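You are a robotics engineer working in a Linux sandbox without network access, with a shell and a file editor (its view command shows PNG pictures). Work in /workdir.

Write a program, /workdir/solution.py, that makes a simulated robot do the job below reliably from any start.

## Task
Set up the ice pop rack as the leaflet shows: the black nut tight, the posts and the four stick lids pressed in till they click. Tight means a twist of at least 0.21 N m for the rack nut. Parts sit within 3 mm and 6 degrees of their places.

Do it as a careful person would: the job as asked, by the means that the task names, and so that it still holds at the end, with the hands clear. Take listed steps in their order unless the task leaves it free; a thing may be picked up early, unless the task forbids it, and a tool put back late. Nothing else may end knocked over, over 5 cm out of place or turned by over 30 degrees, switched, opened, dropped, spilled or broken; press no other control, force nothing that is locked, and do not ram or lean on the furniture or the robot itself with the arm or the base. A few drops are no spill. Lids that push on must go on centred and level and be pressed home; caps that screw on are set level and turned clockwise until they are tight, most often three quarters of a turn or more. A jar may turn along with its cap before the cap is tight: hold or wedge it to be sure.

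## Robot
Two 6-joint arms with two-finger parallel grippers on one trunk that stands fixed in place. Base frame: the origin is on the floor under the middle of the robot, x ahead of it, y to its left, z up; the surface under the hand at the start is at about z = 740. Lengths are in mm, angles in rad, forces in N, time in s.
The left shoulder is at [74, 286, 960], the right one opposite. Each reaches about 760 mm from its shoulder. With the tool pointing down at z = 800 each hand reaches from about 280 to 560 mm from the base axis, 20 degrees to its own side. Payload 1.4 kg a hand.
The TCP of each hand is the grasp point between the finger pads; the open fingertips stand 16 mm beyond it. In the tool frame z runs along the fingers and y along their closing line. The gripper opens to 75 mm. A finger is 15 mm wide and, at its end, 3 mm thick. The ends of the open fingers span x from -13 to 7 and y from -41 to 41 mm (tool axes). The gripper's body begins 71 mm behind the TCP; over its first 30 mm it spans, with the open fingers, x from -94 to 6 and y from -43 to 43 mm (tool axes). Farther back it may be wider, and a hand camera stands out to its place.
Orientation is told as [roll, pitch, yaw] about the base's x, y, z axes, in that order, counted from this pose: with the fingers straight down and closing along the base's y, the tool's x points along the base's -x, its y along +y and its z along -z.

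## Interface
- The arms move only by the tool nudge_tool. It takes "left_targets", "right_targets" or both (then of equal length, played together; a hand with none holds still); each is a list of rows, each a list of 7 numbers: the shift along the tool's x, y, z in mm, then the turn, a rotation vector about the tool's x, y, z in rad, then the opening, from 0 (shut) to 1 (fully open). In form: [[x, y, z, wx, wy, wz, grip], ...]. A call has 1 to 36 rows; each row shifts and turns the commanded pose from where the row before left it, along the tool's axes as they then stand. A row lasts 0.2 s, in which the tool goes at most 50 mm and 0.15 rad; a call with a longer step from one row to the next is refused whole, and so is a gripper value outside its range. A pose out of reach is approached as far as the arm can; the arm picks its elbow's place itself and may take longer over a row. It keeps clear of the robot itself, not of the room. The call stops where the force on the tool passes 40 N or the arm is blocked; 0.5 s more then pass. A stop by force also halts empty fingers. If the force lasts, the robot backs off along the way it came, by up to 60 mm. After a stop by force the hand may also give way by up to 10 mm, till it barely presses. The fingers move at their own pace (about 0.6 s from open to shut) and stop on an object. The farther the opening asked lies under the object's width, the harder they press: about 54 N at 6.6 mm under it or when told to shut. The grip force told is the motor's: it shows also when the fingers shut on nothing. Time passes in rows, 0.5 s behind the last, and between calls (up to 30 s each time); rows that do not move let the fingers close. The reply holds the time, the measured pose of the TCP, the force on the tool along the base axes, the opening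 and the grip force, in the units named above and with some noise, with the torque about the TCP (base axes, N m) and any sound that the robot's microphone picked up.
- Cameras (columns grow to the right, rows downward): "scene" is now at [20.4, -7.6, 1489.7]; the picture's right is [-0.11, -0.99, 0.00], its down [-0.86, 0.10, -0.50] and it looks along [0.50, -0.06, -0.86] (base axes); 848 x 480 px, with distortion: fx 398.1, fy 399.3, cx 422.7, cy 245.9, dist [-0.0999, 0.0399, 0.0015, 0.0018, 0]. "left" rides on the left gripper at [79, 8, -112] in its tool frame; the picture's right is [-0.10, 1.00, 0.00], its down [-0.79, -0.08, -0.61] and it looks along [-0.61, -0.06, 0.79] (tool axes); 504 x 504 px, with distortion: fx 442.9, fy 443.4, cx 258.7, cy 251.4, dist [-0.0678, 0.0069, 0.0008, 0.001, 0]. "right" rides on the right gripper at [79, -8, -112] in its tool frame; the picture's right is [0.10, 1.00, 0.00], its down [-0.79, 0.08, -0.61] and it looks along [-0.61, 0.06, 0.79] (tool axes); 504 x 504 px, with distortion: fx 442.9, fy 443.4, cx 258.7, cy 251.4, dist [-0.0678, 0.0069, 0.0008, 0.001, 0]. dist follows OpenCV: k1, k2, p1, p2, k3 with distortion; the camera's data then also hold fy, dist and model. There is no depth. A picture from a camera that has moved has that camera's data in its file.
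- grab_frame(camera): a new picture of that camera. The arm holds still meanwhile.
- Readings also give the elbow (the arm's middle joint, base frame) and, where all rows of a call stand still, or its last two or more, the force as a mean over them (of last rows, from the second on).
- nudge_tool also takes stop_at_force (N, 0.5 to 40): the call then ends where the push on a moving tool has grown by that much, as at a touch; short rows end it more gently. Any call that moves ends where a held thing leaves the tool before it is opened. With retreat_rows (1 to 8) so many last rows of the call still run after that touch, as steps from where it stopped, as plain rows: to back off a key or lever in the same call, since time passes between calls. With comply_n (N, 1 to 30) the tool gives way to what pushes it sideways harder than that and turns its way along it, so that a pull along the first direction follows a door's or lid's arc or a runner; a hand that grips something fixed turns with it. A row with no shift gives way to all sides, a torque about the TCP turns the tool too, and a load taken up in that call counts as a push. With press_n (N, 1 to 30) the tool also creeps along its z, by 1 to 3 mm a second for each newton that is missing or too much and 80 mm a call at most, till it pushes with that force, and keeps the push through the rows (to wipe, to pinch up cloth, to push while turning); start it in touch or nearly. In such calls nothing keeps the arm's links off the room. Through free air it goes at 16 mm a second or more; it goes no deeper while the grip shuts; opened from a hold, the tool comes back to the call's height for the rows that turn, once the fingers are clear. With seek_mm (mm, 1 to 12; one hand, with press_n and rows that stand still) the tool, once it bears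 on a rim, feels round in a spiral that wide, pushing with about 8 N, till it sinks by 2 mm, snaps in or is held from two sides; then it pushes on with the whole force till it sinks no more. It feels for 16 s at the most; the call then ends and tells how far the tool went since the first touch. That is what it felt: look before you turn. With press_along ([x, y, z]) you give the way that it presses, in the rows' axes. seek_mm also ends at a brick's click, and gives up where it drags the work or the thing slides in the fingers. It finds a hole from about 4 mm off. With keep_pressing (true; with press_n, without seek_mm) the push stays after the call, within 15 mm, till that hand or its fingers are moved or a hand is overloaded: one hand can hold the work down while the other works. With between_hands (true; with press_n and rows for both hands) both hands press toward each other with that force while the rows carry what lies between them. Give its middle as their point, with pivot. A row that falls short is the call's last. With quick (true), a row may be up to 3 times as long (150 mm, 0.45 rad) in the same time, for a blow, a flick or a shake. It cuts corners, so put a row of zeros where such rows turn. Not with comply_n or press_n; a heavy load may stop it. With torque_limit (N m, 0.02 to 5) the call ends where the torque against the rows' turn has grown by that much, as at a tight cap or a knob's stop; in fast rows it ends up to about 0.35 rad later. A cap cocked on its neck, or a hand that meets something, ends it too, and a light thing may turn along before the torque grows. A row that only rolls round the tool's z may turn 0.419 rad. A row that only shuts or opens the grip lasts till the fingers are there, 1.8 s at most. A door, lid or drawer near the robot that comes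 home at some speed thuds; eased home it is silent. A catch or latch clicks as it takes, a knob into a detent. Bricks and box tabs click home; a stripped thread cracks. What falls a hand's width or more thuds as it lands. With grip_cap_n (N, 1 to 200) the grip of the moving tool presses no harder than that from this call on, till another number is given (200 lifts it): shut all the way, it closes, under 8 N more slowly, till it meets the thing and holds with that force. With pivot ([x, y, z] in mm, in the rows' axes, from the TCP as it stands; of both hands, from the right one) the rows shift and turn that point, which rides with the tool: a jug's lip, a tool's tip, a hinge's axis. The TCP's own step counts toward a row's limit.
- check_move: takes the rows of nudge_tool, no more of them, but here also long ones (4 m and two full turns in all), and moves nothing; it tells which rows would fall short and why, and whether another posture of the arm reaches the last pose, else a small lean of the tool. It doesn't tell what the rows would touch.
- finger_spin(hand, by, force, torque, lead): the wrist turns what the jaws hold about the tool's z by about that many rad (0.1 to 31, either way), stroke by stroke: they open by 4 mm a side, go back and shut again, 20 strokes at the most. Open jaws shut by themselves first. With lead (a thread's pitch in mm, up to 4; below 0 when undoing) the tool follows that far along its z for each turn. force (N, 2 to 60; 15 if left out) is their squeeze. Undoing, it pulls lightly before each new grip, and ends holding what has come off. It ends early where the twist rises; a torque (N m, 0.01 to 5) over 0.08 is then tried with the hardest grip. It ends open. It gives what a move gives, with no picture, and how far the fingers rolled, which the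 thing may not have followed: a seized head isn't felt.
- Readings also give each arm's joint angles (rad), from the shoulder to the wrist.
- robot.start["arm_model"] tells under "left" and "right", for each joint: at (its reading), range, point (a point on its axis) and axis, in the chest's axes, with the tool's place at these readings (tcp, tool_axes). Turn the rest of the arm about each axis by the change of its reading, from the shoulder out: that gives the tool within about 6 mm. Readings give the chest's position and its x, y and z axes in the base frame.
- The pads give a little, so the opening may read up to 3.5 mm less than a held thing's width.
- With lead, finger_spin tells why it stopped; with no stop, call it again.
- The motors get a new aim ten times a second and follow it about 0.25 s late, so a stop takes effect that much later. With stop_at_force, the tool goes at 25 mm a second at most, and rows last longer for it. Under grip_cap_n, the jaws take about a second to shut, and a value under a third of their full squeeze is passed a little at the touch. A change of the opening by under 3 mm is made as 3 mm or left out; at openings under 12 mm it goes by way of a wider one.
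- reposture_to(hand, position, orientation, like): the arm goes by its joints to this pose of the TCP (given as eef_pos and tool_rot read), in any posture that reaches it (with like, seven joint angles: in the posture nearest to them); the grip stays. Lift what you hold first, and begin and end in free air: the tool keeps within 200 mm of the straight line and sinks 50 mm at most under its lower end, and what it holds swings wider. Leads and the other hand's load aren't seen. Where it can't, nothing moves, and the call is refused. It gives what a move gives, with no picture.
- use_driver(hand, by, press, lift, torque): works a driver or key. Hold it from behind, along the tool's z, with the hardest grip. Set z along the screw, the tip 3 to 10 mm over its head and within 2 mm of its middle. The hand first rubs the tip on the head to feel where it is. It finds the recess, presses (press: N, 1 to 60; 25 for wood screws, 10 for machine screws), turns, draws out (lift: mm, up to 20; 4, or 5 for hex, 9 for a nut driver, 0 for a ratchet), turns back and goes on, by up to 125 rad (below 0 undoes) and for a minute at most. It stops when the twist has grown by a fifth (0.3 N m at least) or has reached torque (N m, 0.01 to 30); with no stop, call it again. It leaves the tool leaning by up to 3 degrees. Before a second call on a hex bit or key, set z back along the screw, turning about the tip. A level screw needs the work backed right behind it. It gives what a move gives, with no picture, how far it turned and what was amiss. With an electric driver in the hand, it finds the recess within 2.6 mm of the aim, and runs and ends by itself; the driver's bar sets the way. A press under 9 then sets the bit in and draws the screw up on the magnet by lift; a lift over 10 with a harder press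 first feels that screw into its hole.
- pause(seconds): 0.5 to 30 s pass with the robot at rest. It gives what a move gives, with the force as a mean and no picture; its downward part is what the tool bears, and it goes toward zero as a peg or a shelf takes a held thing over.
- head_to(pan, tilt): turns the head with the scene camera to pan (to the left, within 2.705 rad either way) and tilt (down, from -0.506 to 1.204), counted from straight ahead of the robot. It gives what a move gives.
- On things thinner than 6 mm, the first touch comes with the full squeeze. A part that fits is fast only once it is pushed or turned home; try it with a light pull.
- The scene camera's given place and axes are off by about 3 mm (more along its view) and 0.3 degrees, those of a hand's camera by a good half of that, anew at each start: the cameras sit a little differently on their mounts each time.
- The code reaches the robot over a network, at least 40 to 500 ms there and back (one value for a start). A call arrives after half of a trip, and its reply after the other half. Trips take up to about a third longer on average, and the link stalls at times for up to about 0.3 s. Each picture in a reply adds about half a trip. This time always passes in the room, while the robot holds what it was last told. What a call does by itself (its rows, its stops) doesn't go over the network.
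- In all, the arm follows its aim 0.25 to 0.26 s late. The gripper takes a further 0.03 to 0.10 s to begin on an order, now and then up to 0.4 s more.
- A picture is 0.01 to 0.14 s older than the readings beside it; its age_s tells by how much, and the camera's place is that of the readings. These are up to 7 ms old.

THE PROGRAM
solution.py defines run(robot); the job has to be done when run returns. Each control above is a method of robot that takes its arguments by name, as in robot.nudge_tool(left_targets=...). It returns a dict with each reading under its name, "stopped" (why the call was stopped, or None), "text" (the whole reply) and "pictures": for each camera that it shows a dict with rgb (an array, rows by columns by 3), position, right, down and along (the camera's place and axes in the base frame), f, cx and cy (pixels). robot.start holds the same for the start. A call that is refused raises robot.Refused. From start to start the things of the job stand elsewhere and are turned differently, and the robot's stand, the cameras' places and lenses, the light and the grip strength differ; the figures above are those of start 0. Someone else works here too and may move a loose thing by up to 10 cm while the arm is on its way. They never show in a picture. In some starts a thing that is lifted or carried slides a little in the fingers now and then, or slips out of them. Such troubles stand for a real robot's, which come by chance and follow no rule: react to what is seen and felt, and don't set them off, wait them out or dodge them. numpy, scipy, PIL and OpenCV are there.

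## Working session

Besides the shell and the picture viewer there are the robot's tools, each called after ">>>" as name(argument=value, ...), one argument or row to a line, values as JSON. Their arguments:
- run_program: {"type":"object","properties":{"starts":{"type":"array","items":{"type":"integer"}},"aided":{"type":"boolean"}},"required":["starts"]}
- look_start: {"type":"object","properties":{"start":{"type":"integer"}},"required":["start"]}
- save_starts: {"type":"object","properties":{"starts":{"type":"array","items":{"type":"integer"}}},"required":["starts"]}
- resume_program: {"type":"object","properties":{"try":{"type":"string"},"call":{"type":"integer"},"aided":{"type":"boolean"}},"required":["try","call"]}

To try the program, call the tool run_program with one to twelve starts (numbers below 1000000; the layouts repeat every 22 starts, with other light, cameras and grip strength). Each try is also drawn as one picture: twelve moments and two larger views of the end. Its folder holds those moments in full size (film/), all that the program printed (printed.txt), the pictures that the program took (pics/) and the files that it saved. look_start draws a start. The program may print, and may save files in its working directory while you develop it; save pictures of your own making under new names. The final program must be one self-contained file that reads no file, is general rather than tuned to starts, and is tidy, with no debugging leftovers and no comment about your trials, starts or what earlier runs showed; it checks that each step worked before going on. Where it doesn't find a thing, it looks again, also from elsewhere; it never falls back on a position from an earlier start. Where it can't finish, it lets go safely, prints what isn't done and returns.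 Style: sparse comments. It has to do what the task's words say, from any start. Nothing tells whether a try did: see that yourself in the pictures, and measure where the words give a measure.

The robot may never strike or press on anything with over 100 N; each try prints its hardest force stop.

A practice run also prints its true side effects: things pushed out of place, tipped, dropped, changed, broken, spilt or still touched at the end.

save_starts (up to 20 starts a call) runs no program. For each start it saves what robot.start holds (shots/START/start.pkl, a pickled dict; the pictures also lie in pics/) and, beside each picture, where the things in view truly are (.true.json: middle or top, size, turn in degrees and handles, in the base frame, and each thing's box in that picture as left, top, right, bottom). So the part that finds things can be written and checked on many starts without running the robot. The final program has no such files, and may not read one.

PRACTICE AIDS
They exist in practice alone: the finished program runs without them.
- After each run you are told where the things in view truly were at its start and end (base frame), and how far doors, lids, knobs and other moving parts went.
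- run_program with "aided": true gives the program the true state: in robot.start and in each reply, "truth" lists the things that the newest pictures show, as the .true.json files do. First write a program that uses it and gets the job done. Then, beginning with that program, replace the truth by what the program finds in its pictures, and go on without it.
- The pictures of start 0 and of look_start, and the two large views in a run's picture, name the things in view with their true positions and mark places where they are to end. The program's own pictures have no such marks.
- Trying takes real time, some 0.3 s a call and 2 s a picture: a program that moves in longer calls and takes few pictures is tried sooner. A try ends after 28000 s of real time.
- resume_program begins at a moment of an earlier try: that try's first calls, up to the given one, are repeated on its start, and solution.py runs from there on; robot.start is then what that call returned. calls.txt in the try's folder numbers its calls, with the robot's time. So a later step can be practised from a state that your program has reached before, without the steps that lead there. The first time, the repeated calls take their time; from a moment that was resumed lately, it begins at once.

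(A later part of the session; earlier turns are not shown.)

```bash
cd /workdir; cat src/d_space.py src/e_view.py
```

```text
# ---------------------------------------------------------------- free space

CELL = 2.5
CORNER = np.array([-120.0, -880.0])
GRID = (440, 704)
CELLS = np.stack(np.meshgrid(*[np.arange(n) * CELL + c for n, c in zip(GRID, CORNER)], indexing="ij"), -1)
GROWTH = [cv2.getStructuringElement(shape, (3, 3)) for shape in (cv2.MORPH_RECT, cv2.MORPH_CROSS)]


def cell_of(points):
    index = ((points[..., :2] - CORNER) / CELL + 0.5).astype(np.int32)
    return np.clip(index[..., 0], 0, GRID[0] - 1), np.clip(index[..., 1], 0, GRID[1] - 1)


def robot_heights():
    x, y = CELLS[..., X], CELLS[..., Y]
    heights = np.full(GRID, TABLE, np.float32)
    heights[(x < 164) & (np.abs(y) < 460)] = 858
    heights[np.hypot(x - 60, np.abs(y) - 300) < 55] = 1010
    heights[np.hypot(x + 30, y) < 70] = 1600
    return heights


def blind_heights():
    """What to keep clear of before anything has been seen."""
    return np.maximum(robot_heights(), np.float32(np.where(CELLS[..., X] > 600, 1030, 880 * (CELLS[..., X] > 170))))


def stamp(heights, shape, pose):
    """Raises the height map to the top of a shape."""
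    pieces = apply(pose, shape.slices.reshape(-1, 3)).reshape(shape.slices.shape)
    layer = np.zeros(GRID, np.float32)
    for piece in pieces[np.argsort(pieces[..., Z].max(1))]:
        hull = cv2.convexHull(np.int32((piece[:, 1::-1] - CORNER[::-1]) / CELL * 16))
        cv2.fillConvexPoly(layer, hull, float(piece[:, Z].max()), shift=4)
    return np.maximum(heights, layer)


class Space:
    """A height map of the obstacles, grown sideways in steps of one cell."""

    def __init__(self, heights):
        levels = [np.int16(np.round(heights * 10))]
        for k in range(26):
            levels.append(cv2.dilate(levels[-1], GROWTH[k % 2]))
        self.levels = np.array(levels)

    def gap(self, balls, margin):
        """The least height of the balls over whatever lies within margin of them."""
        level = np.minimum((balls[..., 3] + margin) / CELL + 0.3, len(self.levels) - 1).astype(np.int32)
        return (balls[..., Z] - balls[..., 3] - self.levels[(level, *cell_of(balls))] / 10).min(-1)

    def in_sight(self, points, eyes):
        rise = np.array([12.0, 25, 40, 60, 80, 105, 130])[:, None]
        rays = (eyes - points)[..., None, :]
        steps = points[..., None, :] + rays * rise / np.maximum(rays[..., Z:], 150)
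        return (steps[..., Z] * 10 > self.levels[0][cell_of(steps)]).all(-1)

    def route(self, arm, goal, hand, rng):
        """Postures that lead the arm to goal, clear of the obstacles; None if there are none."""
        ends = np.array([arm.q, goal])
        nodes = list(ends)
        for q in ends:
            tool = arm.frames(q)[6]
            inward = unit((shoulder(arm.side) - tool[:3, 3]) * [1, 1, 0])
            high = np.array([q[0], 0.1, 1.45, 0.9, np.pi / 2, q[5]])
            nodes += [q + share * (high - q) for share in (0.25, 0.5, 1)]
            nodes += [arm.rough_joints(shift(*inward * pull + [0, 0, up]) @ tool)
                      for up, pull in ((35, 0), (80, 0), (80, 50), (140, 30))]
        for margin, extra in ((14, 0), (14, 14), (7, 14)):
            nodes += [ends[rng.integers(2)] + rng.normal(0, 0.3, 6) for _ in range(extra)]
            usable = nodes[:2] + [q for q in nodes[2:] if slack(q) > 0.05 and self.gap(arm.balls(q, hand), margin) > margin]
            route = self.cheapest(arm, usable, hand, margin)
            if route:
                return route
        return None

    def cheapest(self, arm, nodes, hand, margin):
        ends = arm.balls(np.array(nodes[:2]), hand)
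        tight = np.minimum(self.gap(ends[:, :, None], 0), 0) - 0.5

        def free(a, b):
            balls = arm.balls(between(a, b, 0.025), hand)
            moved_by = norm(balls[:, None, :, :3] - ends[..., :3], axis=-1)
            needed = np.minimum((0.25 * moved_by - 2).min(1), margin)
            least = (0.25 * moved_by - 2 + tight).min(1)
            return (self.gap(balls[:, :, None], np.maximum(needed, 0)[..., None]) > np.minimum(least, margin)).all()

        def cost(a, b):
            return norm((nodes[a] - nodes[b]) * [1.5, 1.2, 1, 0.8, 0.8, 0.6]) + 0.15

        queue, settled = [(0.0, 0.0, (0,))], set()
        while queue:
            _, spent, path = heapq.heappop(queue)
            at = path[-1]
            if at in settled or (len(path) > 1 and not free(nodes[path[-2]], nodes[at])):
                continue
            if at == 1:
                return [nodes[k] for k in path[1:]]
            settled.add(at)
            for k in set(range(len(nodes))) - settled:
                total = spent + cost(at, k)
                heapq.heappush(queue, (total + (cost(k, 1) if k != 1 else 0), total, path + (k,)))
        return None


# ---------------------------------------------------------------- pictures

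RAIL_TINT = np.array([1.0, 1.012, 0.988], np.float32)
RAIL_ROW = 374
# Range of hue, and least saturation in shade and in glare.
HUES = {"table": (196, 230, 0.14, 0.08), "teal": (160, 196, 0.33, 0.25), "pink": (305, 360, 0.15, 0.1),
        "orange": (8, 42, 0.35, 0.15), "yellow": (42, 72, 0.35, 0.15)}

Fit = namedtuple("Fit", "pose information score share")
Blob = namedtuple("Blob", "view centre point merit")


def project(lens, points):
    k1, k2, p1, p2 = lens["dist"][:4]
    depth = np.maximum(points[..., Z], 1)
    x, y = np.clip(points[..., X] / depth, -1.5, 1.5), np.clip(points[..., Y] / depth, -1.5, 1.5)
    r = x * x + y * y
    gain = 1 + r * (k1 + k2 * r)
    return np.stack([lens["f"] * (x * gain + 2 * p1 * x * y + p2 * (r + 2 * x * x)) + lens["cx"],
                     lens["fy"] * (y * gain + p1 * (r + 2 * y * y) + 2 * p2 * x * y) + lens["cy"]], -1)


def lookup(image, uv):
    h, w = image.shape[:2]
    return image[np.clip(uv[..., 1] + 0.5, 0, h - 1).astype(int), np.clip(uv[..., 0] + 0.5, 0, w - 1).astype(int)]


def resample(image, uv):
    return cv2.remap(image, np.float32(uv), None, cv2.INTER_LINEAR)


def blur(image, sigma):
    return cv2.GaussianBlur(np.float32(image), (0, 0), sigma)


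def grow(mask, pixels):
    kernel = cv2.getStructuringElement(cv2.MORPH_ELLIPSE, (2 * abs(pixels) + 1,) * 2)
    return (cv2.dilate if pixels > 0 else cv2.erode)(np.uint8(mask), kernel, borderValue=0) > 0


def fill(size, hulls):
    mask = np.zeros(size, np.uint8)
    for hull in np.int32(hulls * 8):
        cv2.fillConvexPoly(mask, cv2.convexHull(hull), 1, shift=3)
    return mask > 0


def clear_pixels(arm, width, border):
    """Where the gripper does not block its own camera."""
    fingers = np.array([[(x, s * (width / 2 + y), z) for z, back, t in FINGER for x in (8, back) for y in (0, t)]
                        for s in BOTH])
    clear = ~fill(arm.lens["rgb"].shape[:2], project(arm.lens, apply(inv(arm.eye()), fingers)))
    clear[RAIL_ROW:] = False
    return grow(clear, -border)


def nudged(shape, pose, v):
    """The pose shifted and turned by v about the shape's middle, along the axes that it is given in."""
    return about(apply(pose, shape.middle), twist(v)) @ pose


def offset(shape, a, b):
    """The nudge that leads from a to b."""
    return np.r_[apply(b, shape.middle) - apply(a, shape.middle), untwist(b @ inv(a))[3:]]


class View:
    """A picture of a hand camera: its colours, its edges, and the fitting of shapes to them."""

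    def __init__(self, arm, picture):
        self.arm, self.q = arm, arm.q
        self.used = {}
        self.clear = clear_pixels(arm, arm.width, 6)
        rgb = np.float32(picture["rgb"]) / 255
        rail = rgb[RAIL_ROW + 66:, 150:400].mean((0, 1))
        rgb = blur(np.minimum(rgb * RAIL_TINT * rail.mean() / rail, 1), 0.7)
        hue, saturation, value = cv2.split(cv2.cvtColor(rgb, cv2.COLOR_RGB2HSV))
        self.tints = {name: (hue > low) & (hue <= high) & (saturation > np.interp(value, (0.6, 0.9), least))
                      for name, (low, high, *least) in HUES.items()}
        self.tints["grey"] = ~np.any(list(self.tints.values()), 0)
        self.tints["solid"] = ~self.tints["table"]
        lit = self.tints["table"] & self.clear
        sums = [cv2.blur(np.float32(lit * a), (81, 81)) for a in (value, 1)]
        shade = value * (sums[1] + 0.03) / (sums[0] + 0.03 * np.median(value[self.clear]))
        self.tints["black"] = (shade < 0.48) & (saturation < 0.45) | (shade < 0.85) & (saturation < 0.15)
        lab = cv2.cvtColor(rgb, cv2.COLOR_RGB2Lab)
        gx, gy = (cv2.Scharr(lab, -1, dx, 1 - dx, scale=1 / 32) for dx in (1, 0))
        doubled = np.dstack([(gx * gx - gy * gy).sum(-1), 2 * (gx * gy).sum(-1)])
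        self.edges = doubled / np.sqrt(norm(doubled, axis=-1, keepdims=True) + 1e-6)
        self.refresh()

    def refresh(self):
        self.camera = self.arm.tool(self.q) @ self.arm.eye()
        self.eye, self.into = self.camera[:3, 3], inv(self.camera)

    def pixels(self, points):
        return project(self.arm.lens, apply(self.into, points))

    def ray(self, uv):
        lens = self.arm.lens
        matrix = np.array([[lens["f"], 0, lens["cx"]], [0, lens["fy"], lens["cy"]], [0, 0, 1]])
        flat = cv2.undistortPoints(np.float64([[uv]]), matrix, np.float64(lens["dist"]))
        return self.camera[:3, :3] @ np.r_[flat.ravel(), 1]

    def silhouette(self, shape, pose):
        return fill(self.clear.shape, self.pixels(apply(pose, shape.hulls)))

    def outline(self, shape, pose, others, count):
        """The visible part of the outline in the shape's frame, and its share of the whole."""
        eye = apply(inv(pose), self.eye)
        outline = shape.outline(eye, max(2.5 / self.arm.lens["f"], 14 * shape.radius / norm(eye - shape.middle) / count))
        own = ~shape.hides(outline.points, eye)
        points = apply(pose, outline.points)
        seen = own & lookup(self.clear, self.pixels(points))
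        for other, at in others:
            seen[seen] = ~other.hides(apply(inv(at), points[seen]), apply(inv(at), self.eye))
        return Outline(*[a[seen] for a in outline]), outline.weights[seen].sum() / (outline.weights[own].sum() + 1e-6)

    def trace(self, shape, pose, outline):
        """Pixels of the outline, its outward normals, and how a nudge moves it along them."""
        points = apply(pose, outline.points)
        uv = self.pixels(points)
        slopes = (self.pixels(points[:, None] + 0.01 * np.eye(3)) - uv[:, None]) / 0.01
        normals = unit(np.einsum("nk,nkj->nj", outline.tangents @ pose[:3, :3].T, slopes))[:, ::-1] * [1, -1]
        normals *= np.sign(((uv - self.pixels(apply(pose, outline.middles))) * normals).sum(-1, keepdims=True))
        rates = np.einsum("nkj,nj->nk", slopes, normals)
        return uv, normals, np.c_[rates, np.cross(points - apply(pose, shape.middle), rates)]

    def nearest_edges(self, uv, normals, tint, reach):
        """How far along each normal the likeliest edge lies, and how good it is."""
        steps = np.arange(-int(reach) - 2, int(reach) + 3, 0.7)
        lines = uv[:, None] + steps[:, None] * normals[:, None]
        doubled = np.c_[normals[:, 0] ** 2 - normals[:, 1] ** 2, 2 * normals.prod(1)]
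        strength = np.maximum(np.einsum("nsk,nk->ns", resample(self.edges, lines), doubled), 0)
        before, peak, after = strength[:, :-2], strength[:, 1:-1], strength[:, 2:]
        quality = (peak >= before) * (peak > after) * peak**2 / (peak**2 + 2) * lookup(self.clear, lines[:, 1:-1])
        quality *= 0.3 + 0.7 * lookup(self.tints[tint], lines[:, 1:-1] - 1.7 * normals[:, None])
        best = np.arange(len(uv)), (quality * peak**0.3 * np.exp(-(steps[1:-1] / reach) ** 2)).argmax(1)
        fine = 0.35 * (after - before)[best] / np.maximum((2 * peak - before - after)[best], 1e-6)
        return steps[1:-1][best[1]] + np.clip(fine, -0.4, 0.4), quality[best]

    def refine(self, shape, tint, pose, expected, covariance, others, reach):
        """Fits the shape's outline to the edges, starting at pose. A seventh unknown swells the outline."""
        roughness = 0.3 * self.arm.lens["f"] / norm(apply(pose, shape.middle) - self.eye)
        prior = np.linalg.inv(block_diag(covariance, 0.1 + 0.15 * roughness**2))
        reaches = np.r_[np.geomspace(max(reach, 2.5), 2.5, 2 + int(reach**0.7)), 2]
        for k, reach in enumerate(reaches):
            if k % 3 == 0 or k == len(reaches) - 1:
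                outline, share = self.outline(shape, pose, others, 260)
            if len(outline.points) < 12:
                return Fit(pose, np.zeros((6, 6)), 0.0, 0.0)
            uv, normals, rates = self.trace(shape, pose, outline)
            errors, quality = self.nearest_edges(uv, normals, tint, reach)
            rates, lag = np.c_[rates, np.ones(len(uv))], np.r_[offset(shape, expected, pose), 0]
            scale, step = np.hypot(0.25 * reach, roughness), np.zeros(7)
            for _ in range(4):
                weights = outline.weights * quality / (1 + ((errors - rates @ step) / scale) ** 2)
                weights *= min(1, 60 / len(weights)) / scale**2
                information = rates.T @ (weights[:, None] * rates)
                step = np.linalg.solve(information + prior, rates.T @ (weights * errors) - prior @ lag)
            pose = nudged(shape, pose, step[:6])
        information = (information - np.outer(information[6], information[6]) / (information + prior)[6, 6])[:6, :6]
        hits = quality * np.exp(-((errors - rates @ step) / (2.2 * scale)) ** 2)
        inner = lookup(self.silhouette(shape, pose), uv + 2.5 * normals)
        return Fit(pose, information, np.average(hits, weights=np.where(inner, 0.3 * outline.weights, 1)), share)

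    def candidates(self, shape, tint, expected, covariance, outline, spread, rng):
        """A few poses, drawn from a wide prior and bred over ever sharper edges, that suit the picture."""
        uv, normals, rates = self.trace(shape, expected, outline)
        doubled = np.c_[normals[:, 0] ** 2 - normals[:, 1] ** 2, 2 * normals.prod(1)] * outline.weights[:, None]
        field = self.edges / (norm(self.edges, axis=-1, keepdims=True) + 3) * self.clear[..., None]
        root, inside = np.linalg.cholesky(covariance), self.tints[tint] & self.clear
        draws, width = np.zeros((1, 6)), 1.2
        for sigma in np.geomspace(max(spread / 5, 2), 1.5, 3):
            draws = np.vstack([draws, draws[rng.integers(len(draws), size=700)] + width * rng.normal(size=(700, 6))])
            at = self.pixels(apply(nudged(shape, expected, draws @ root.T), outline.points))
            match = (lookup(blur(field, sigma) * (1 + sigma), at) * doubled).sum(-1)
            match = np.minimum(match, 1) * (0.4 + lookup(blur(inside, sigma), at - 1.5 * sigma * normals))
            draws = draws[np.argsort(0.002 * (draws**2).sum(1) - match.mean(1))[:24]]
            width = min(1.3 * sigma / spread, 0.5)
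        picks = []
        for v in draws @ root.T:
            if all(np.abs(rates @ (v - other)).mean() > 2.5 for other in picks):
                picks.append(v)
        return nudged(shape, expected, np.array(picks[:3]))

    def locate(self, shape, tint, expected, covariance, others, rng):
        """The best fit near the expected pose."""
        outline, share = self.outline(shape, expected, others, 110)
        if len(outline.points) < 8:
            return Fit(expected, np.zeros((6, 6)), 0.0, 0.0)
        rates = self.trace(shape, expected, outline)[2]
        spread = np.sqrt(np.einsum("ni,ij,nj->n", rates, covariance, rates).mean())
        fits = [self.refine(shape, tint, expected, expected, covariance, others, min(2 + 2 * spread, 12))]
        if spread > 2 and fits[0].score < 0.8:
            fits += [self.refine(shape, tint, pose, expected, covariance, others, 4)
                     for pose in self.candidates(shape, tint, expected, covariance, outline, spread, rng)]
        return max(fits, key=lambda fit: fit.score * min(1, fit.share / share + 0.2))

    def ground(self):
        """The table seen from above: 1 where something covers it, -1 where it is bare, else 0."""
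        cells = CELLS[::2, ::2]
        points = np.dstack([cells, np.full(cells.shape[:2], TABLE + BOARD)])
        uv, rays = self.pixels(points), points - self.eye
        cover = 1.0 * lookup(self.tints["grey"], uv) - lookup(self.tints["table"], uv)
        return np.float32(cover * lookup(self.clear, uv) * (rays[..., Z] < -0.45 * norm(rays, axis=-1)))

    def blobs(self, kind, mask):
        """Patches of mask of about the size of a part."""
        mask = np.uint8(grow(grow(mask & self.clear, -1), 1))
        _, labels, stats, centres = cv2.connectedComponentsWithStats(mask)
        girth, blocked = np.ptp(SHAPES[kind].corners, axis=0), ~grow(self.clear, -3)
        for k in np.nonzero(stats[1:, cv2.CC_STAT_AREA] > 70)[0] + 1:
            ray = self.ray(centres[k])
            depth = (TABLE + 25 - self.eye[Z]) / min(ray[Z], -1e-3)
            area = stats[k, cv2.CC_STAT_AREA] * (depth / self.arm.lens["f"]) ** 2
            if ray[Z] < -0.5 * norm(ray) and 0.35 * girth[X] * girth[Y] < area < 2.8 * girth[Y] * girth[Z]:
                cut = (blocked & (labels == k)).sum() / np.sqrt(stats[k, cv2.CC_STAT_AREA])
                yield Blob(self, centres[k], self.eye + ray * depth, 200 / depth - cut)

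    def guesses(self, kind, centre, mask, seen):
        """The resting poses of a part whose silhouettes cover the mask best, near a pixel."""
        shape, ray = SHAPES[kind], self.ray(centre)
        poses = np.array([spin(Z, turn) @ rest for rest in rests(kind) for turn in headings(kind, rest, 24)])
        middles = apply(poses, shape.middle)
        depths = (TABLE + 3 + middles[:, Z:] - self.eye[Z]) / ray[Z]
        poses[:, :3, 3] += self.eye + depths * ray - middles
        hulls = self.pixels(apply(poses, shape.corners)).reshape(len(poses), -1, 2 * RING, 2) - centre
        zoom = 40 / np.abs(hulls).max()
        warp = np.c_[zoom * np.eye(2), 76 - zoom * centre]
        evidence = cv2.warpAffine(np.float32((2.0 * grow(mask, 1) - 1) * seen), warp, (153, 153))
        matches = []
        for pose, hull, depth in zip(poses, hulls, depths):
            inside = fill((89, 89), zoom * hull + 44)
            template = np.float32(1.4 * inside - 0.4 * grow(inside, 4))
            _, match, _, at = cv2.minMaxLoc(cv2.matchTemplate(evidence, template, cv2.TM_CCORR))
            matches.append(match / np.abs(template).sum())
            pose[:3, 3] += depth * (self.ray(centre + (np.array(at) - 32) / zoom) - ray)
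        order = np.argsort(matches)[::-1]
        by_rest = order[np.unique(poses[order, Z, :3].round(2), axis=0, return_index=True)[1]]
        return [poses[k] for k in order if matches[k] > max(0.35, 0.72 * max(matches)) and k in (*order[:3], *by_rest)]


def footprints(kind, ground):
    """Where the outline of a flat thing matches the ground map best: (match, pose), best first."""
    a, b = SHAPES[kind].blocks[0].section[:2]
    cells = np.mgrid[-44:45, -44:45].transpose(1, 2, 0) * 2 * CELL
    turns = np.arange(0, np.pi, rad(4)) - np.pi
    matches = []
    for turn in turns:
        beyond = (np.abs(cells @ spin(Z, turn)[:2, :2]) - (a, b)).max(-1)
        inside, around = beyond < 0, (beyond > 0) & (beyond < 22)
        matches.append(cv2.filter2D(ground, -1, np.float32(inside / inside.sum() - around / around.sum()) / 2,
                                    borderType=cv2.BORDER_CONSTANT))
    best, angle = np.max(matches, 0), np.argmax(matches, 0)
    peaks = np.argwhere((best == cv2.dilate(best, np.ones((15, 15)))) & (best > 0.3))
    height = TABLE + (REST if kind == "plate" else 0)
    found = [(best[i, j], shift(*CELLS[2 * i, 2 * j], height) @ spin(Z, turns[angle[i, j]])) for i, j in peaks]
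    return sorted(found, key=lambda item: -item[0])[:3]
```

```bash
cd /workdir; cat src/f_world.py
```

```text
# ---------------------------------------------------------------- the world

FIT_FLOOR = np.r_[0.3, 0.3, 0.3, rad([0.25, 0.25, 0.15])]
ON_TABLE = np.r_[60, 60, 0.3, rad([0.1, 0.1, 15])]
STANDING = np.r_[12, 12, 4, rad([0.3, 0.3, 15])]
LYING = np.r_[12, 12, 4, rad([7, 7, 12])]
ROUGHLY = np.r_[4, 4, 3, rad([2, 2, 2])]
SHIFTED = np.r_[1, 1, 1, rad([1.2, 1.2, 1.2])]
GRIPPED = np.r_[2, 2, 2, rad([3, 3, 3])]
BUMPED = np.r_[0.7, 0.7, 0, rad([0, 0, 0.3])]
SLIPPED = np.r_[6, 6, 6, rad([7, 7, 7])]
SHOVED = np.r_[45, 45, 0.3, rad([0.1, 0.1, 10])]
GOOD, FAIR, FAINT = 0.62, 0.5, 0.35


class Thing:
    """A thing with its pose: in the base frame, or in the tool's frame while an arm holds it."""

    def __init__(self, kind, shape, pose, slot):
        self.kind, self.shape, self.tint = kind, shape, TINTS.get(kind, "solid")
        self.pose, self.slot, self.holder = pose, slot, None

    def place(self):
        return self.holder.tool() @ self.pose if self.holder else self.pose

    def middle(self):
        return apply(self.place(), self.shape.middle)

    def grounded(self):
        """The pose, raised if it would sink into the table."""
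        return shift(z=max(TABLE - apply(self.pose, self.shape.corners)[:, Z].min(), 0)) @ self.pose


class World:
    """The arms' errors and the things' poses, estimated together by one Kalman filter."""

    def __init__(self, robot):
        self.robot, self.rng = robot, np.random.default_rng(0)
        self.arms = [Arm(robot, name) for name in ("left", "right")]
        self.covariance = np.diag(np.tile(ERROR_SPREAD, 2) ** 2)
        self.things, self.shapes, self.lost = [], dict(SHAPES), {}
        self.scenery = blind_heights()

    def all(self, kind):
        return [thing for thing in self.things if thing.kind == kind]

    @property
    def rack(self):
        return self.all("base")[0]

    def add(self, kind, pose, spread, parent=None):
        taken = {thing.slot[0] for thing in self.things}
        first = min(set(range(2 * len(ERROR_MEAN), len(self.covariance) + 1, 6)) - taken)
        thing = Thing(kind, self.shapes[kind], pose, first + np.arange(6))
        self.covariance = np.pad(self.covariance, (0, max(first + 6 - len(self.covariance), 0)))
        self.things.append(thing)
        self.reset(thing, pose, spread, parent)
        return thing

    def forget(self, thing):
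        self.things.remove(thing)
        if thing.holder:
            thing.holder.held = None

    def lose(self, thing):
        self.lost[thing.kind] = thing.middle()
        self.forget(thing)

    def attach(self, arm, thing, grasp):
        """Puts a part into the hand; the jaws have centred it and turned it into line."""
        off = untwist(shift(*-PAD) @ inv(arm.tool()) @ thing.pose @ grasp @ shift(*PAD))
        thing.holder, arm.held, arm.held_width = arm, thing, arm.width
        self.reset(thing, about(PAD, twist(off * [1, 0, 1, 0, 1, 0])) @ inv(grasp), GRIPPED)

    def detach(self, arm, pose, host):
        thing = arm.held
        thing.holder = arm.held = None
        self.reset(thing, pose, ROUGHLY if host is self.rack else SLIPPED * 0.7, host)

    def reset(self, thing, pose, spread, parent=None):
        """Starts the estimate of a thing afresh, tied to a parent if it has one."""
        thing.pose = pose
        link = np.eye(len(self.covariance))
        link[thing.slot] = 0
        if parent:
            link[thing.slot, parent.slot] = 1
            link[np.ix_(thing.slot[:3], parent.slot[3:])] = np.cross(np.eye(3), thing.middle() - parent.middle()).T
        self.covariance = link @ self.covariance @ link.T
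        self.loosen(thing, spread)

    def loosen(self, thing, spread):
        self.covariance[thing.slot, thing.slot] += np.square(spread)

    def attend(self, view):
        """Moves the local part of the arm's error to the posture of a view."""
        arm = view.arm
        kept, slot = arm.nearness(view.q), arm.slot[LOCAL]
        arm.error[LOCAL] *= kept
        arm.anchor = view.q
        self.covariance[slot] *= kept
        self.covariance[:, slot] *= kept
        self.covariance[slot, slot] += (1 - kept**2) * ERROR_SPREAD[LOCAL] ** 2
        view.refresh()

    def link(self, view, thing):
        """How the filter's state nudges a thing against the camera."""
        rows, arm = np.zeros((6, len(self.covariance))), view.arm
        camera = arm.sensitivity(view.q, thing.middle())
        if thing.holder:
            rows[:, arm.slot[LENS]] = -camera[:, LENS]
            rows[:, thing.slot] = np.kron(np.eye(2), arm.tool()[:3, :3])
        else:
            rows[:, arm.slot], rows[:, thing.slot] = -camera, np.eye(6)
        return rows

    def doubt(self, view, thing):
        rows = self.link(view, thing)
        return rows @ self.covariance @ rows.T + np.diag(FIT_FLOOR**2)

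    def in_front(self, view, shape, pose, but=None):
        """The things that may hide some of a shape from the camera."""
        sight = apply(pose, shape.middle) - view.eye
        near = []
        for other in self.things:
            to_other = other.middle() - view.eye
            apart_by = np.arccos(np.clip(unit(sight) @ unit(to_other), -1, 1))
            if other is not but and apart_by < 1.1 * (shape.radius / norm(sight) + other.shape.radius / norm(to_other)):
                near.append((other.shape, other.place()))
        return near

    def fit(self, view, thing, spread=0.0):
        others = self.in_front(view, thing.shape, thing.place(), thing)
        covariance = self.doubt(view, thing) + np.eye(6) * np.square(spread)
        return view.locate(thing.shape, thing.tint, thing.place(), covariance, others, self.rng)

    def update(self, view, thing, fit):
        """Takes a fit into the filter; False if it is too far from what was expected."""
        seen = view.into @ fit.pose
        information = np.linalg.solve(np.eye(6) + fit.information * FIT_FLOOR**2, fit.information)
        total = np.zeros(len(self.covariance))
        for attempt in range(4):
            rows, miss = self.link(view, thing), offset(thing.shape, thing.place(), view.camera @ seen)
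            weight = np.linalg.solve(np.eye(6) + information @ rows @ self.covariance @ rows.T, information)
            if attempt == 0 and miss @ weight @ miss > 40:
                return False
            gain = self.covariance @ rows.T @ weight
            step = gain @ (miss + rows @ total) - total
            total += step
            for arm in self.arms:
                arm.error += step[arm.slot]
            for other in self.things:
                other.pose = nudged(other.shape, other.pose, step[other.slot])
            view.refresh()
            if norm((rows @ step) / FIT_FLOOR) < 8:
                break
        self.covariance -= gain @ rows @ self.covariance
        self.covariance = (self.covariance + self.covariance.T) / 2
        view.used[thing] = fit.score
        return True

    def digest(self, views, things):
        """Uses every clear sighting of the things in the views."""
        for view in views:
            self.attend(view)
            for thing in things:
                if thing not in view.used:
                    fit = self.fit(view, thing)
                    if fit.score > FAIR and fit.share > 0.3:
                        self.update(view, thing, fit)

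    def find_flat(self, kind, views):
        """Finds the base, the plate or a board by its footprint."""
        maps = []
        for view in views:
            self.attend(view)
            maps.append(view.ground())
        if kind == "base":
            leads = [(match, pose, view) for view, ground in zip(views, maps) for match, pose in footprints(kind, ground)]
        else:
            known = self.footprint([thing for thing in self.things if thing.tint == "solid"], 0)
            ground = np.sum(maps, 0) / (np.abs(maps).sum(0) + np.float32(0.1)) * ~known
            leads = [(match, pose, view) for match, pose in footprints(kind, ground) for view in self.facing(views, kind, pose)]
        best = (0.0, None, None, None)
        for _, pose, view in sorted(leads, key=lambda lead: -lead[0])[:5]:
            for turn in (0, np.pi)[:1 + (kind == "mold board")]:
                thing = self.add(kind, pose @ spin(Z, turn), ON_TABLE * [0.15, 0.15, 1, 1, 1, 0.2])
                self.attend(view)
                fit = self.fit(view, thing)
                self.forget(thing)
                if fit.score > (GOOD if kind == "base" else FAIR) and fit.share > 0.45 and fit.score + 0.3 * fit.share > best[0]:
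                    best = (fit.score + 0.3 * fit.share, thing.pose, view, view.into @ fit.pose, fit)
        if not best[0]:
            return None
        _, pose, view, seen, fit = best
        thing = self.add(kind, pose, ON_TABLE)
        self.attend(view)
        self.update(view, thing, fit._replace(pose=view.camera @ seen))
        self.digest(views, [thing])
        return thing

    def footprint(self, things, pixels):
        heights = np.zeros(GRID, np.float32)
        for thing in things:
            heights = stamp(heights, thing.shape, thing.pose)
        return grow(heights[::2, ::2] > 0, pixels)

    def facing(self, views, kind, pose, count=2):
        shares = [view.outline(SHAPES[kind], pose, [], 80)[1] for view in views]
        return [views[k] for k in np.argsort(shares)[::-1][:count]]

    def covered(self, view, things):
        mask = np.zeros_like(view.clear)
        for thing in things:
            mask |= view.silhouette(thing.shape, thing.place())
        return mask

    def find_parts(self, kind, views):
        """Finds parts of a kind as patches of their colour that nothing known accounts for."""
        tint, tried = TINTS[kind], set()
        while True:
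            blobs, known = [], {}
            for view in views:
                self.attend(view)
                known[view] = grow(self.covered(view, [t for t in self.things if tint == "grey" or t.tint == tint]), 3)
                blobs += [blob for blob in view.blobs(kind, view.tints[tint] & ~known[view])
                          if self.on_table(blob.point) and (view, *blob.centre) not in tried]
            for view, centre, _, _ in sorted(blobs, key=lambda blob: -blob.merit):
                tried.add((view, *centre))
                self.attend(view)
                pose = self.identify(kind, view, view.guesses(kind, centre, view.tints[tint], view.clear & ~known[view]), views)
                if pose is not None:
                    thing = self.add(kind, *settled(kind, pose))
                    self.digest([view, *views], [thing])
                    break
            else:
                return

    def identify(self, kind, view, guesses, views):
        """The guess that fits the view well and the other views best, if there is one."""
        def refined(view, pose, spread):
            others = self.in_front(view, SHAPES[kind], pose)
            return view.refine(SHAPES[kind], TINTS[kind], pose, pose, np.diag(spread**2), others, 7)

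        best = (GOOD, None)
        for guess in guesses:
            fit = refined(view, guess, settled(kind, guess)[1])
            if fit.score > FAIR and fit.share > 0.5:
                rest = self.facing([other for other in views if other is not view], kind, fit.pose)
                fits = [fit] + [refined(other, fit.pose, ROUGHLY) for other in rest]
                score = np.average([fit.score for fit in fits], weights=[fit.share**2 for fit in fits])
                best = max(best, (score + 0.03 * (guess[Z, Z] > 0.9), fit.pose), key=lambda item: item[0])
        return best[1]

    def look(self, arm):
        """Takes a picture and brings everything in it up to date."""
        view = View(arm, arm.picture())
        self.attend(view)
        if arm.held:
            self.loosen(arm.held, SHIFTED * [1, 1, 1, *[50 / max(arm.held.shape.radius, 50)] * 3])
        doubtful = []
        for thing in sorted(self.things, key=lambda thing: -thing.shape.radius):
            if thing.kind != "plate rest" and thing.holder in (None, arm):
                fit = self.fit(view, thing)
                if fit.share > 0.15 and not (fit.score > FAIR and self.update(view, thing, fit)):
                    doubtful.append((thing, fit))
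        for thing, fit in doubtful:
            if fit.share > 0.3 and not self.regain(view, thing, fit) and self.missing(view, thing, fit):
                self.lose(thing)
        return view

    def confirm(self, view, thing):
        """Finds a part afresh if a close view does not bear it out."""
        if thing in self.things and thing.kind in list(TINTS)[1:] and view.used.get(thing, 0) < GOOD:
            self.lose(thing)
        if thing not in self.things and thing.kind in TINTS:
            self.find(thing.kind, [view])

    def regain(self, view, thing, old):
        """Looks for a thing somewhat away from where it was."""
        for spread in (SLIPPED,) if thing.holder or thing.kind in TINTS else (SLIPPED, SHOVED):
            if not thing.holder and lean(thing.pose) < 0.02:
                spread = np.minimum(spread, ON_TABLE)
            fit = self.fit(view, thing, spread)
            if fit.score > max(GOOD, old.score - 0.03) and fit.share > 0.3:
                self.loosen(thing, spread)
                return self.update(view, thing, fit)
        return False

    def missing(self, view, thing, fit):
        """Whether the picture shows that a thing is not where it was."""
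        if thing.kind == "post" and fit.share > 0.6 and fit.score < 0.2:
            return True
        others = [other for other in self.things if other is not thing and other.shape.radius < 100]
        inside = grow(view.silhouette(thing.shape, thing.place()), -2) & view.clear & ~self.covered(view, others)
        return inside.sum() > 150 and view.tints[thing.tint][inside].mean() < 0.45 and thing.kind != "base"

    def find_posts(self, views):
        """Finds the posts that stand in their holders."""
        for board in self.all("mold board"):
            for pose in board.pose @ shift(*np.transpose(HOLDERS), 9.4):
                if all(apart(pose, post.pose)[0] > 20 for post in self.all("post")):
                    post, scores = self.add("post", pose, SHIFTED * 0.6, board), [0.0]
                    for view in self.facing(views, "post", pose, 4):
                        self.attend(view)
                        fit = self.fit(view, post)
                        scores.append(fit.score * (fit.share > 0.5))
                    if max(scores) < FAINT:
                        self.forget(post)

    def find(self, kind, views):
        if kind == "post":
            self.find_posts(views)
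        if kind in TINTS and (kind != "post" or len(self.all(kind)) < COUNTS[kind]):
            self.find_parts(kind, views)
        elif kind not in TINTS and not self.all(kind):
            thing = self.find_flat(kind, views)
            if thing and kind == "plate" and not self.all("plate rest"):
                self.add("plate rest", thing.pose @ shift(z=-REST), np.zeros(6), thing)

    def map_scenery(self, views):
        """Takes what stands behind the rack, and was never seen as bare table, as a steep wall."""
        bare = self.footprint(self.things, 3)
        for view in views:
            self.attend(view)
            bare |= view.ground() < 0
        unknown = grow(grow(~bare, -6), 6) & (CELLS[::2, ::2, X] > self.rack.middle()[X] + 120)
        rows = np.arange(len(unknown))[:, None]
        behind_foot = (rows - np.maximum.accumulate(rows * ~unknown)) * 2 * CELL
        heights = np.minimum(TABLE + 30 * unknown + 4 * behind_foot, 1020)
        self.scenery = np.maximum(robot_heights(), np.float32(np.kron(heights, np.ones((2, 2)))))

    def space(self, without=(), rack=None, least=0.0):
        """The obstacles, if need be with another shape for the rack or a least height all over the table."""
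        heights = np.maximum(self.scenery, np.float32(least))
        for thing in self.things:
            if not thing.holder and thing not in without:
                heights = stamp(heights, rack if rack and thing.kind == "base" else thing.shape, thing.pose)
        return Space(heights)

    def in_the_way(self, shape, pose, but, margin=4.0):
        """The loose parts that touch a shape, or lie over it."""
        raised = inv(shift(z=np.arange(0.0, 90, 6)) @ pose)
        return [thing for thing in self.things if thing.kind in COUNTS and thing is not but and not thing.holder
                and norm(thing.middle() - apply(pose, shape.middle)) < shape.radius + thing.shape.radius + 90
                and shape.clearance(carry(raised @ thing.pose, thing.shape.balls)).min() < margin]

    def neighbours(self, thing):
        """The loose parts near a part, nearest first."""
        distances = {other: norm(other.middle() - thing.middle()) for other in self.things if other.kind in TINTS}
        return [other for other in sorted(distances, key=distances.get) if 0 < distances[other] < 130]

    def on_table(self, point):
        rack = self.rack.middle()
        return -230 < point[X] - rack[X] < 330 and abs(point[Y] - rack[Y]) < 700


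def settled(kind, pose):
    """A pose and its spread; what nearly stands on end does so exactly."""
    if abs(pose[Z, Z]) < np.cos(rad(14)):
        return pose, LYING
    upright = align(pose[:3, Z], [0, 0, np.sign(pose[Z, Z])])
    return about(apply(pose, SHAPES[kind].middle), upright) @ pose, STANDING
```

```bash
cd /workdir; cat src/g_plan.py
```

```text
# ---------------------------------------------------------------- planning

APPROACH, HOVER = 60.0, 10.0

# Where the jaws may close on a part: turn of the closing line, width, height on the part's axis,
# how far the fingertips reach past that, and a cost.
ALONG, ACROSS = 0.0, np.pi / 2
GRIPS = {
    "post": [(ALONG, 17.6, height, 8, 0) for height in (48, 60, 70)] + [(ALONG, 17.6, height, 4, 1) for height in (25, 60)],
    "nut": [(ALONG, 29, 15, 8, 0), (ALONG, 29, 16, 4, 1)],
    "round mold": [(ALONG, 40, 83, 8, 0), (ALONG, 30.3, 50, 6, 1), (ALONG, 27, 20, 6, 1.5)],
    "flat mold": [(ALONG, 47.4, 83, 8, 0), (ACROSS, 30, 83, 8, 0), (ALONG, 37.6, 50, 5, 1), (ACROSS, 20.5, 50, 8, 1),
                  (ALONG, 35.3, 20, 4, 1.5), (ACROSS, 17.8, 20, 8, 1.5)],
    "round lid": [(ALONG, 14, height, 5, 0) for height in (24, 32, 41)]
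    + [(ALONG, 6.2, -22, 8, 1), (ALONG, 6.2, -36, 4, 2)],
    "flat lid": [(turn, width, height, 5, 0) for turn, width in ((ALONG, 17.8), (ACROSS, 6)) for height in (24, 32, 41)]
    + [(ALONG, 10, -22, 8, 1), (ALONG, 10, -36, 4, 2), (ACROSS, 3, -24, 8, 2)],
}
# Crooked ways of coming at a part, which the closing jaws then turn into line.
SKEWS = about(PAD, twist(np.transpose(lattice([0], [0], [0], [0, -0.42, 0.42], [0], [0, -0.42, 0.42]))))

# Places on the base: x and z when seated, how far above that the part is let go, the heights above
# that at which it has to find an opening, and how much higher than planned it may come to rest.
Seat = namedtuple("Seat", "xs z drop gates stall")
SEATS = {
    "post": Seat((-POST_X, POST_X), 10, 2.5, (8.5,), 4),
    "plate": Seat((0.0,), 88, 0, (18, 9.5), 3.5),
    "nut": Seat((0.0,), 93, 7, (6,), 3),
    "round mold": Seat((-ROUND_X, ROUND_X), 17, 8, (68,), 20),
    "flat mold": Seat((-FLAT_X, FLAT_X), 17, 8, (68,), 20),
    "round lid": Seat((-ROUND_X, ROUND_X), 97.9, 2, (55, 4), 5),
    "flat lid": Seat((-FLAT_X, FLAT_X), 97.9, 2, (55, 4), 5),
}
CLICKING = ("post", "round lid", "flat lid")

Grasps = namedtuple("Grasps", "poses widths costs")


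class Berth(namedtuple("Berth", "host local gates stall cost")):
    """A pose in which a part may be let go: on a host thing, or on the table."""

    @property
    def pose(self):
        return self.host.pose @ self.local if self.host else self.local

    @property
    def hover(self):
        return self.gates[0] + HOVER

    def holds(self, thing):
        """Whether the part is in this berth, if only loosely."""
        x, y, z = apply(inv(self.pose), thing.middle()) - thing.shape.middle
        return np.hypot(x, y) < 9 and z < self.gates[0] - 2 and lean(inv(self.pose) @ thing.place()) < rad(20)


def seat_berth(rack, kind, x, cost=0.0):
    seat = SEATS[kind]
    return Berth(rack, shift(x, 0, seat.z + seat.drop), seat.gates, seat.stall, cost)


def rack_shape(seated):
    return Shape(SHAPES["base"].blocks + [b for kind, x in seated for b in moved(SHAPES[kind].blocks, x, SEATS[kind].z)])


FINISHED = rack_shape([(kind, x) for kind, seat in SEATS.items() for x in seat.xs])


def symmetries(kind):
    count = 24 if is_round(kind) else 2
    return spin(Z, np.arange(count) * 2 * np.pi / count)


def pinch(turn, height, pitch, past):
    """The tool's pose in a part's frame when the fingertips reach so far past a point on the part's axis."""
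    return spin(Z, turn) @ shift(z=height) @ spin(Y, pitch) @ DOWN @ shift(z=past - FINGER[0, 0])


def plate_grasps():
    """Through its holes, at its end, or across its width."""
    lengthwise, crosswise = (-ACROSS, ACROSS), (0, np.pi)
    for x, width, turns, past, cost in ((80, 23, lengthwise, 5, 0), (135.3, 41.5, lengthwise, 5, 1.5),
                                        (40, 56, crosswise, 5, 2), (120, 56, crosswise, 5, 3), (80, 23, lengthwise, 0, 4)):
        for turn in turns:
            for pitch in 0.145 * np.arange(-6, 7):
                costs = np.r_[cost + abs(abs(pitch) - 0.4), np.full(len(SKEWS) - 1, np.inf)]
                yield shift(x=x) @ pinch(turn, 2.5, pitch, past or 1.5 - 8 * abs(np.sin(pitch))), width, costs


def part_grasps(kind):
    shape = SHAPES[kind]
    for turn, width, height, past, cost in GRIPS[kind]:
        others = np.array([not b.z0 < height < b.z1 for b in shape.blocks if not b.hole])
        jaws = [carry(shift(z=-np.arange(0.0, 50, 12)), hand_balls(width + play)).reshape(-1, 4) for play in (14, 26)]
        for pitch in rad(np.arange(-150, 151, 10)):
            pose = pinch(turn, height, pitch, past)
            closed = shape.clearance(carry(pose, hand_balls(width)))[others]
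            if closed.min() > 0.8 and shape.clearance(carry(pose, jaws[0])).min() > 2:
                crooked = np.where(shape.clearance(carry(pose @ SKEWS[1:], jaws[1])).min(-1) > 2, 14, np.inf)
                yield pose, width, cost + 0.5 * min(pitch**2, 3) + np.r_[0, crooked]


@cache
def grasps(kind):
    """The ways to hold a part, each in all its symmetric forms and with a cost for each skew."""
    poses, widths, costs = map(np.array, zip(*(plate_grasps() if kind == "plate" else part_grasps(kind))))
    return Grasps(symmetries(kind) @ poses[:, None], widths, costs)


def leverage(kind, grasp):
    """The cost of pressing a part home with the soft wrist standing off its axis."""
    return (kind in CLICKING) * (norm(apply(grasp, WRIST - [0, 0, WRIST_DROP])[..., :2], axis=-1) / 70) ** 2


def rate(arm, space, tools, width, lift, play=7.0):
    """What it costs to come to these tool poses with the jaws play mm wider than width, and to lift from them."""
    costs = np.full(len(tools), np.inf)
    lifts = shift(z=lift + np.zeros(len(tools)))
    q = arm.rough_joints(np.array([tools, tools @ shift(z=-APPROACH), lifts @ tools]))
    room = slack(q).min(0)
    hands = (np.vstack([hand_balls(width + play) - [0, 0, back, 0] for back in (0, 12, 32)]),
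             hand_balls(OPEN) + [0, 0, 0, 3], hand_balls(width))
    usable = np.nonzero(room > 0.07)[0]
    for k in np.array_split(usable, len(usable) // 400 + 1) if len(usable) else ():
        balls = np.concatenate([arm.balls(joints[k], hand) for joints, hand in zip(q, hands)], 1)
        for margin, cost in ((0.5, 2.0), (3, 0.6), (6, 0.0)):
            free = space.gap(balls, margin) > min(margin, 3)
            k, balls = k[free], balls[free]
            costs[k] = cost + 5 * np.maximum(0.3 - room[k], 0)
    return costs


def free_spots(world, space, radius):
    x, y = lattice(np.arange(max(world.rack.middle()[X] - 130, 250), world.rack.middle()[X] + 220, 45),
                   world.rack.middle()[Y] + np.arange(-600, 601, 45))
    points = np.c_[x, y, np.full(len(x), TABLE)]
    disc = np.vstack([np.c_[ring(r), np.full((RING, 2), (21, 20))] for r in np.arange(radius - 20, 0, -35)] + [[0, 0, 21, 20]])
    return points[space.gap(carry(shift(*points.T), disc), 5) > 0]


class Plan:
    """The cheapest way to take a part to a berth, regrasping it on the way if need be."""

    def __init__(self, world, thing, taboo, finished=False):
        self.world, self.thing, self.taboo = world, thing, taboo
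        self.space, self.grasps = world.space([thing], FINISHED if finished else None), grasps(thing.kind)
        start, lift = thing.grounded()[None], np.array([self.lift()])
        self.picks = np.array([self.table(start, lift, 0.65, skew)[0] for skew in range(len(SKEWS))])
        self.cost = np.inf

    def solve(self, goal, spare=(), aside=False):
        """With aside, the part is only to be put out of the way, where it can be fetched later."""
        self.berths = [goal]
        if np.isinf(self.picks.min()):
            return self
        tables = self.berth_tables([goal]) + leverage(self.thing.kind, self.grasps.poses[:, 0])
        if aside:
            self.space = self.world.space([self.thing], FINISHED)
        for more, enough in ((lambda: list(spare), 6), (self.stands, 12), (self.beds, 0)):
            berths = more()
            self.berths += berths
            tables = np.concatenate([tables, self.berth_tables(berths)])
            costs = np.array([berth.cost for berth in self.berths])
            self.to_go = np.r_[0, np.full(len(costs) - 1, np.inf)]
            for _ in range(4):
                holding = (tables + self.to_go[:, None, None]).min(0)
                self.to_go[1:] = ((tables + holding).min((1, 2)) + costs)[1:]
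            if aside:
                on_rack = [berth.host is goal.host for berth in self.berths]
                self.to_go = np.where(on_rack, np.inf, np.minimum(self.to_go, costs + 20) / 2)
            total = self.picks + (tables + self.to_go[:, None, None]).min(0)[..., None]
            self.cost = total.min()
            if self.cost < enough:
                break
        k, a, c, s = np.unravel_index(total.argmin(), total.shape)
        self.arm, self.grasp, self.width = self.world.arms[a], self.grasps.poses[c, s], self.grasps.widths[c]
        self.skew = int(k)
        return self

    def tool(self):
        return self.thing.grounded() @ self.grasp @ SKEWS[self.skew]

    def lift(self):
        """How far the part has to rise to come free."""
        if "lid" in self.thing.kind and lean(self.thing.pose) < 0.5:
            return 57 + HOVER
        return 76 + HOVER if self.thing.middle()[Z] > TABLE + 56 and "mold" in self.thing.kind else 25.0

    def table(self, poses, lifts, slant, skew=0):
        """Costs by pose, arm, grasp and symmetric form; slant limits how far the closing line dips."""
        forms, own = self.grasps.poses @ SKEWS[skew], self.grasps.costs[:, skew] / 2
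        dips = np.einsum("nk,cskj->ncsj", np.float32(poses[:, Z, :3]), np.float32(forms[..., :3, Y:3]))
        fair = (np.abs(dips[..., 0]) < slant) & (dips[..., 1] < 0.2) & np.isfinite(own)[:, None]
        costs = np.full((len(poses), 2, *fair.shape[1:]), np.inf, np.float32)
        for a, arm in enumerate(self.world.arms):
            near = norm(poses[:, :3, 3] - shoulder(arm.side), axis=1) < 850
            for width in set(self.grasps.widths):
                n, c, s = np.nonzero(fair & near[:, None, None] & (self.grasps.widths == width)[:, None])
                if len(n):
                    costs[n, a, c, s] = (self.rate(arm, poses[n] @ forms[c, s], width + 12 * (skew > 0), lifts[n])
                                         + own[c] + 2 * np.abs(dips[n, c, s, 0]))
        return costs

    def rate(self, arm, tools, width, lift):
        costs = rate(arm, self.space, tools, width, lift)
        for failed_arm, failed in self.taboo:
            distance, angle = apart(failed, tools)
            costs += (failed_arm is arm) * 2.5 * np.exp(-(distance / 30) ** 2 - (angle / 0.3) ** 2)
        return costs

    def berth_tables(self, berths):
        poses = np.array([berth.pose for berth in berths]).reshape(-1, 4, 4)
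        return self.table(poses, np.array([berth.hover + 8 for berth in berths]), 0.1).min(-1)

    def table_berths(self, wanted, turns, radius, cost):
        kind, spots, berths = self.thing.kind, free_spots(self.world, self.space, radius), []
        for rest in filter(wanted, rests(kind)):
            rest = shift(*apply(rest, self.thing.shape.middle) * [-1, -1, 0]) @ rest
            berths += [Berth(None, shift(*spot) @ spin(Z, turn) @ rest, (5,), 7, cost + lean(rest) * is_round(kind))
                       for spot in spots[::len(spots) // 30 + 1] for turn in headings(kind, rest, turns)]
        return berths

    def stands(self):
        """Berths that leave the part upright."""
        kind, world = self.thing.kind, self.world
        if kind in ("nut", "round mold", "flat mold"):
            return self.table_berths(lambda rest: rest[Z, Z] > 0.99, 8, 45, 3)
        if kind == "plate":
            hosts = [(rest, shift(z=REST), 5) for rest in world.all("plate rest")]
        elif kind == "post":
            hosts = [(board, shift(*at, 9.4), 10) for board in world.all("mold board") for at in HOLDERS]
        else:
            hosts = [(board, shift(x, y, 64.8) @ spin(Z, turn), 51) for board in world.all("lid board")
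                     for x, y in TUBES for turn in headings(kind, np.eye(4), 12)]
        berths = [Berth(host, local, (gate,), 4, 3.5) for host, local, gate in hosts]
        return [berth for berth in berths if not world.in_the_way(self.thing.shape, berth.pose, self.thing)]

    def beds(self):
        """Berths that leave the part lying."""
        kind = self.thing.kind
        if kind == "plate":
            return []
        steady = min((rest for rest in rests(kind) if abs(rest[Z, Z]) < 0.9), key=lambda rest: -lean(rest) - abs(rest[Z, X]))
        return self.table_berths(lambda rest: np.allclose(rest, steady), 12, 62, 4.5)

    def berth_for(self):
        """The best berth for the part as the arm really holds it, turned to suit; and whether it is the goal."""
        thing, forms = self.thing, symmetries(self.thing.kind)
        usable = np.nonzero(np.isfinite(self.to_go))[0]
        tools = np.array([self.berths[k].pose for k in usable])[:, None] @ forms @ inv(thing.pose)
        lifts = np.repeat([self.berths[k].hover for k in usable], len(forms))
        costs = self.rate(self.arm, tools.reshape(-1, 4, 4), self.width, lifts).reshape(len(usable), -1)
        costs += np.where(np.abs(tools[..., Z, Y]) < 0.3, 0.2 * norm(self.arm.rough_joints(tools) - self.arm.q, axis=-1), np.inf)
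        costs += np.where(usable, self.to_go[usable], leverage(thing.kind, inv(thing.pose)))[:, None]
        if np.isinf(costs.min()):
            raise Setback(f"there is no place for the {thing.kind} as it is held")
        k, s = np.unravel_index(costs.argmin(), costs.shape)
        berth = self.berths[usable[k]]
        return berth._replace(local=berth.local @ forms[s]), usable[k] == 0
```

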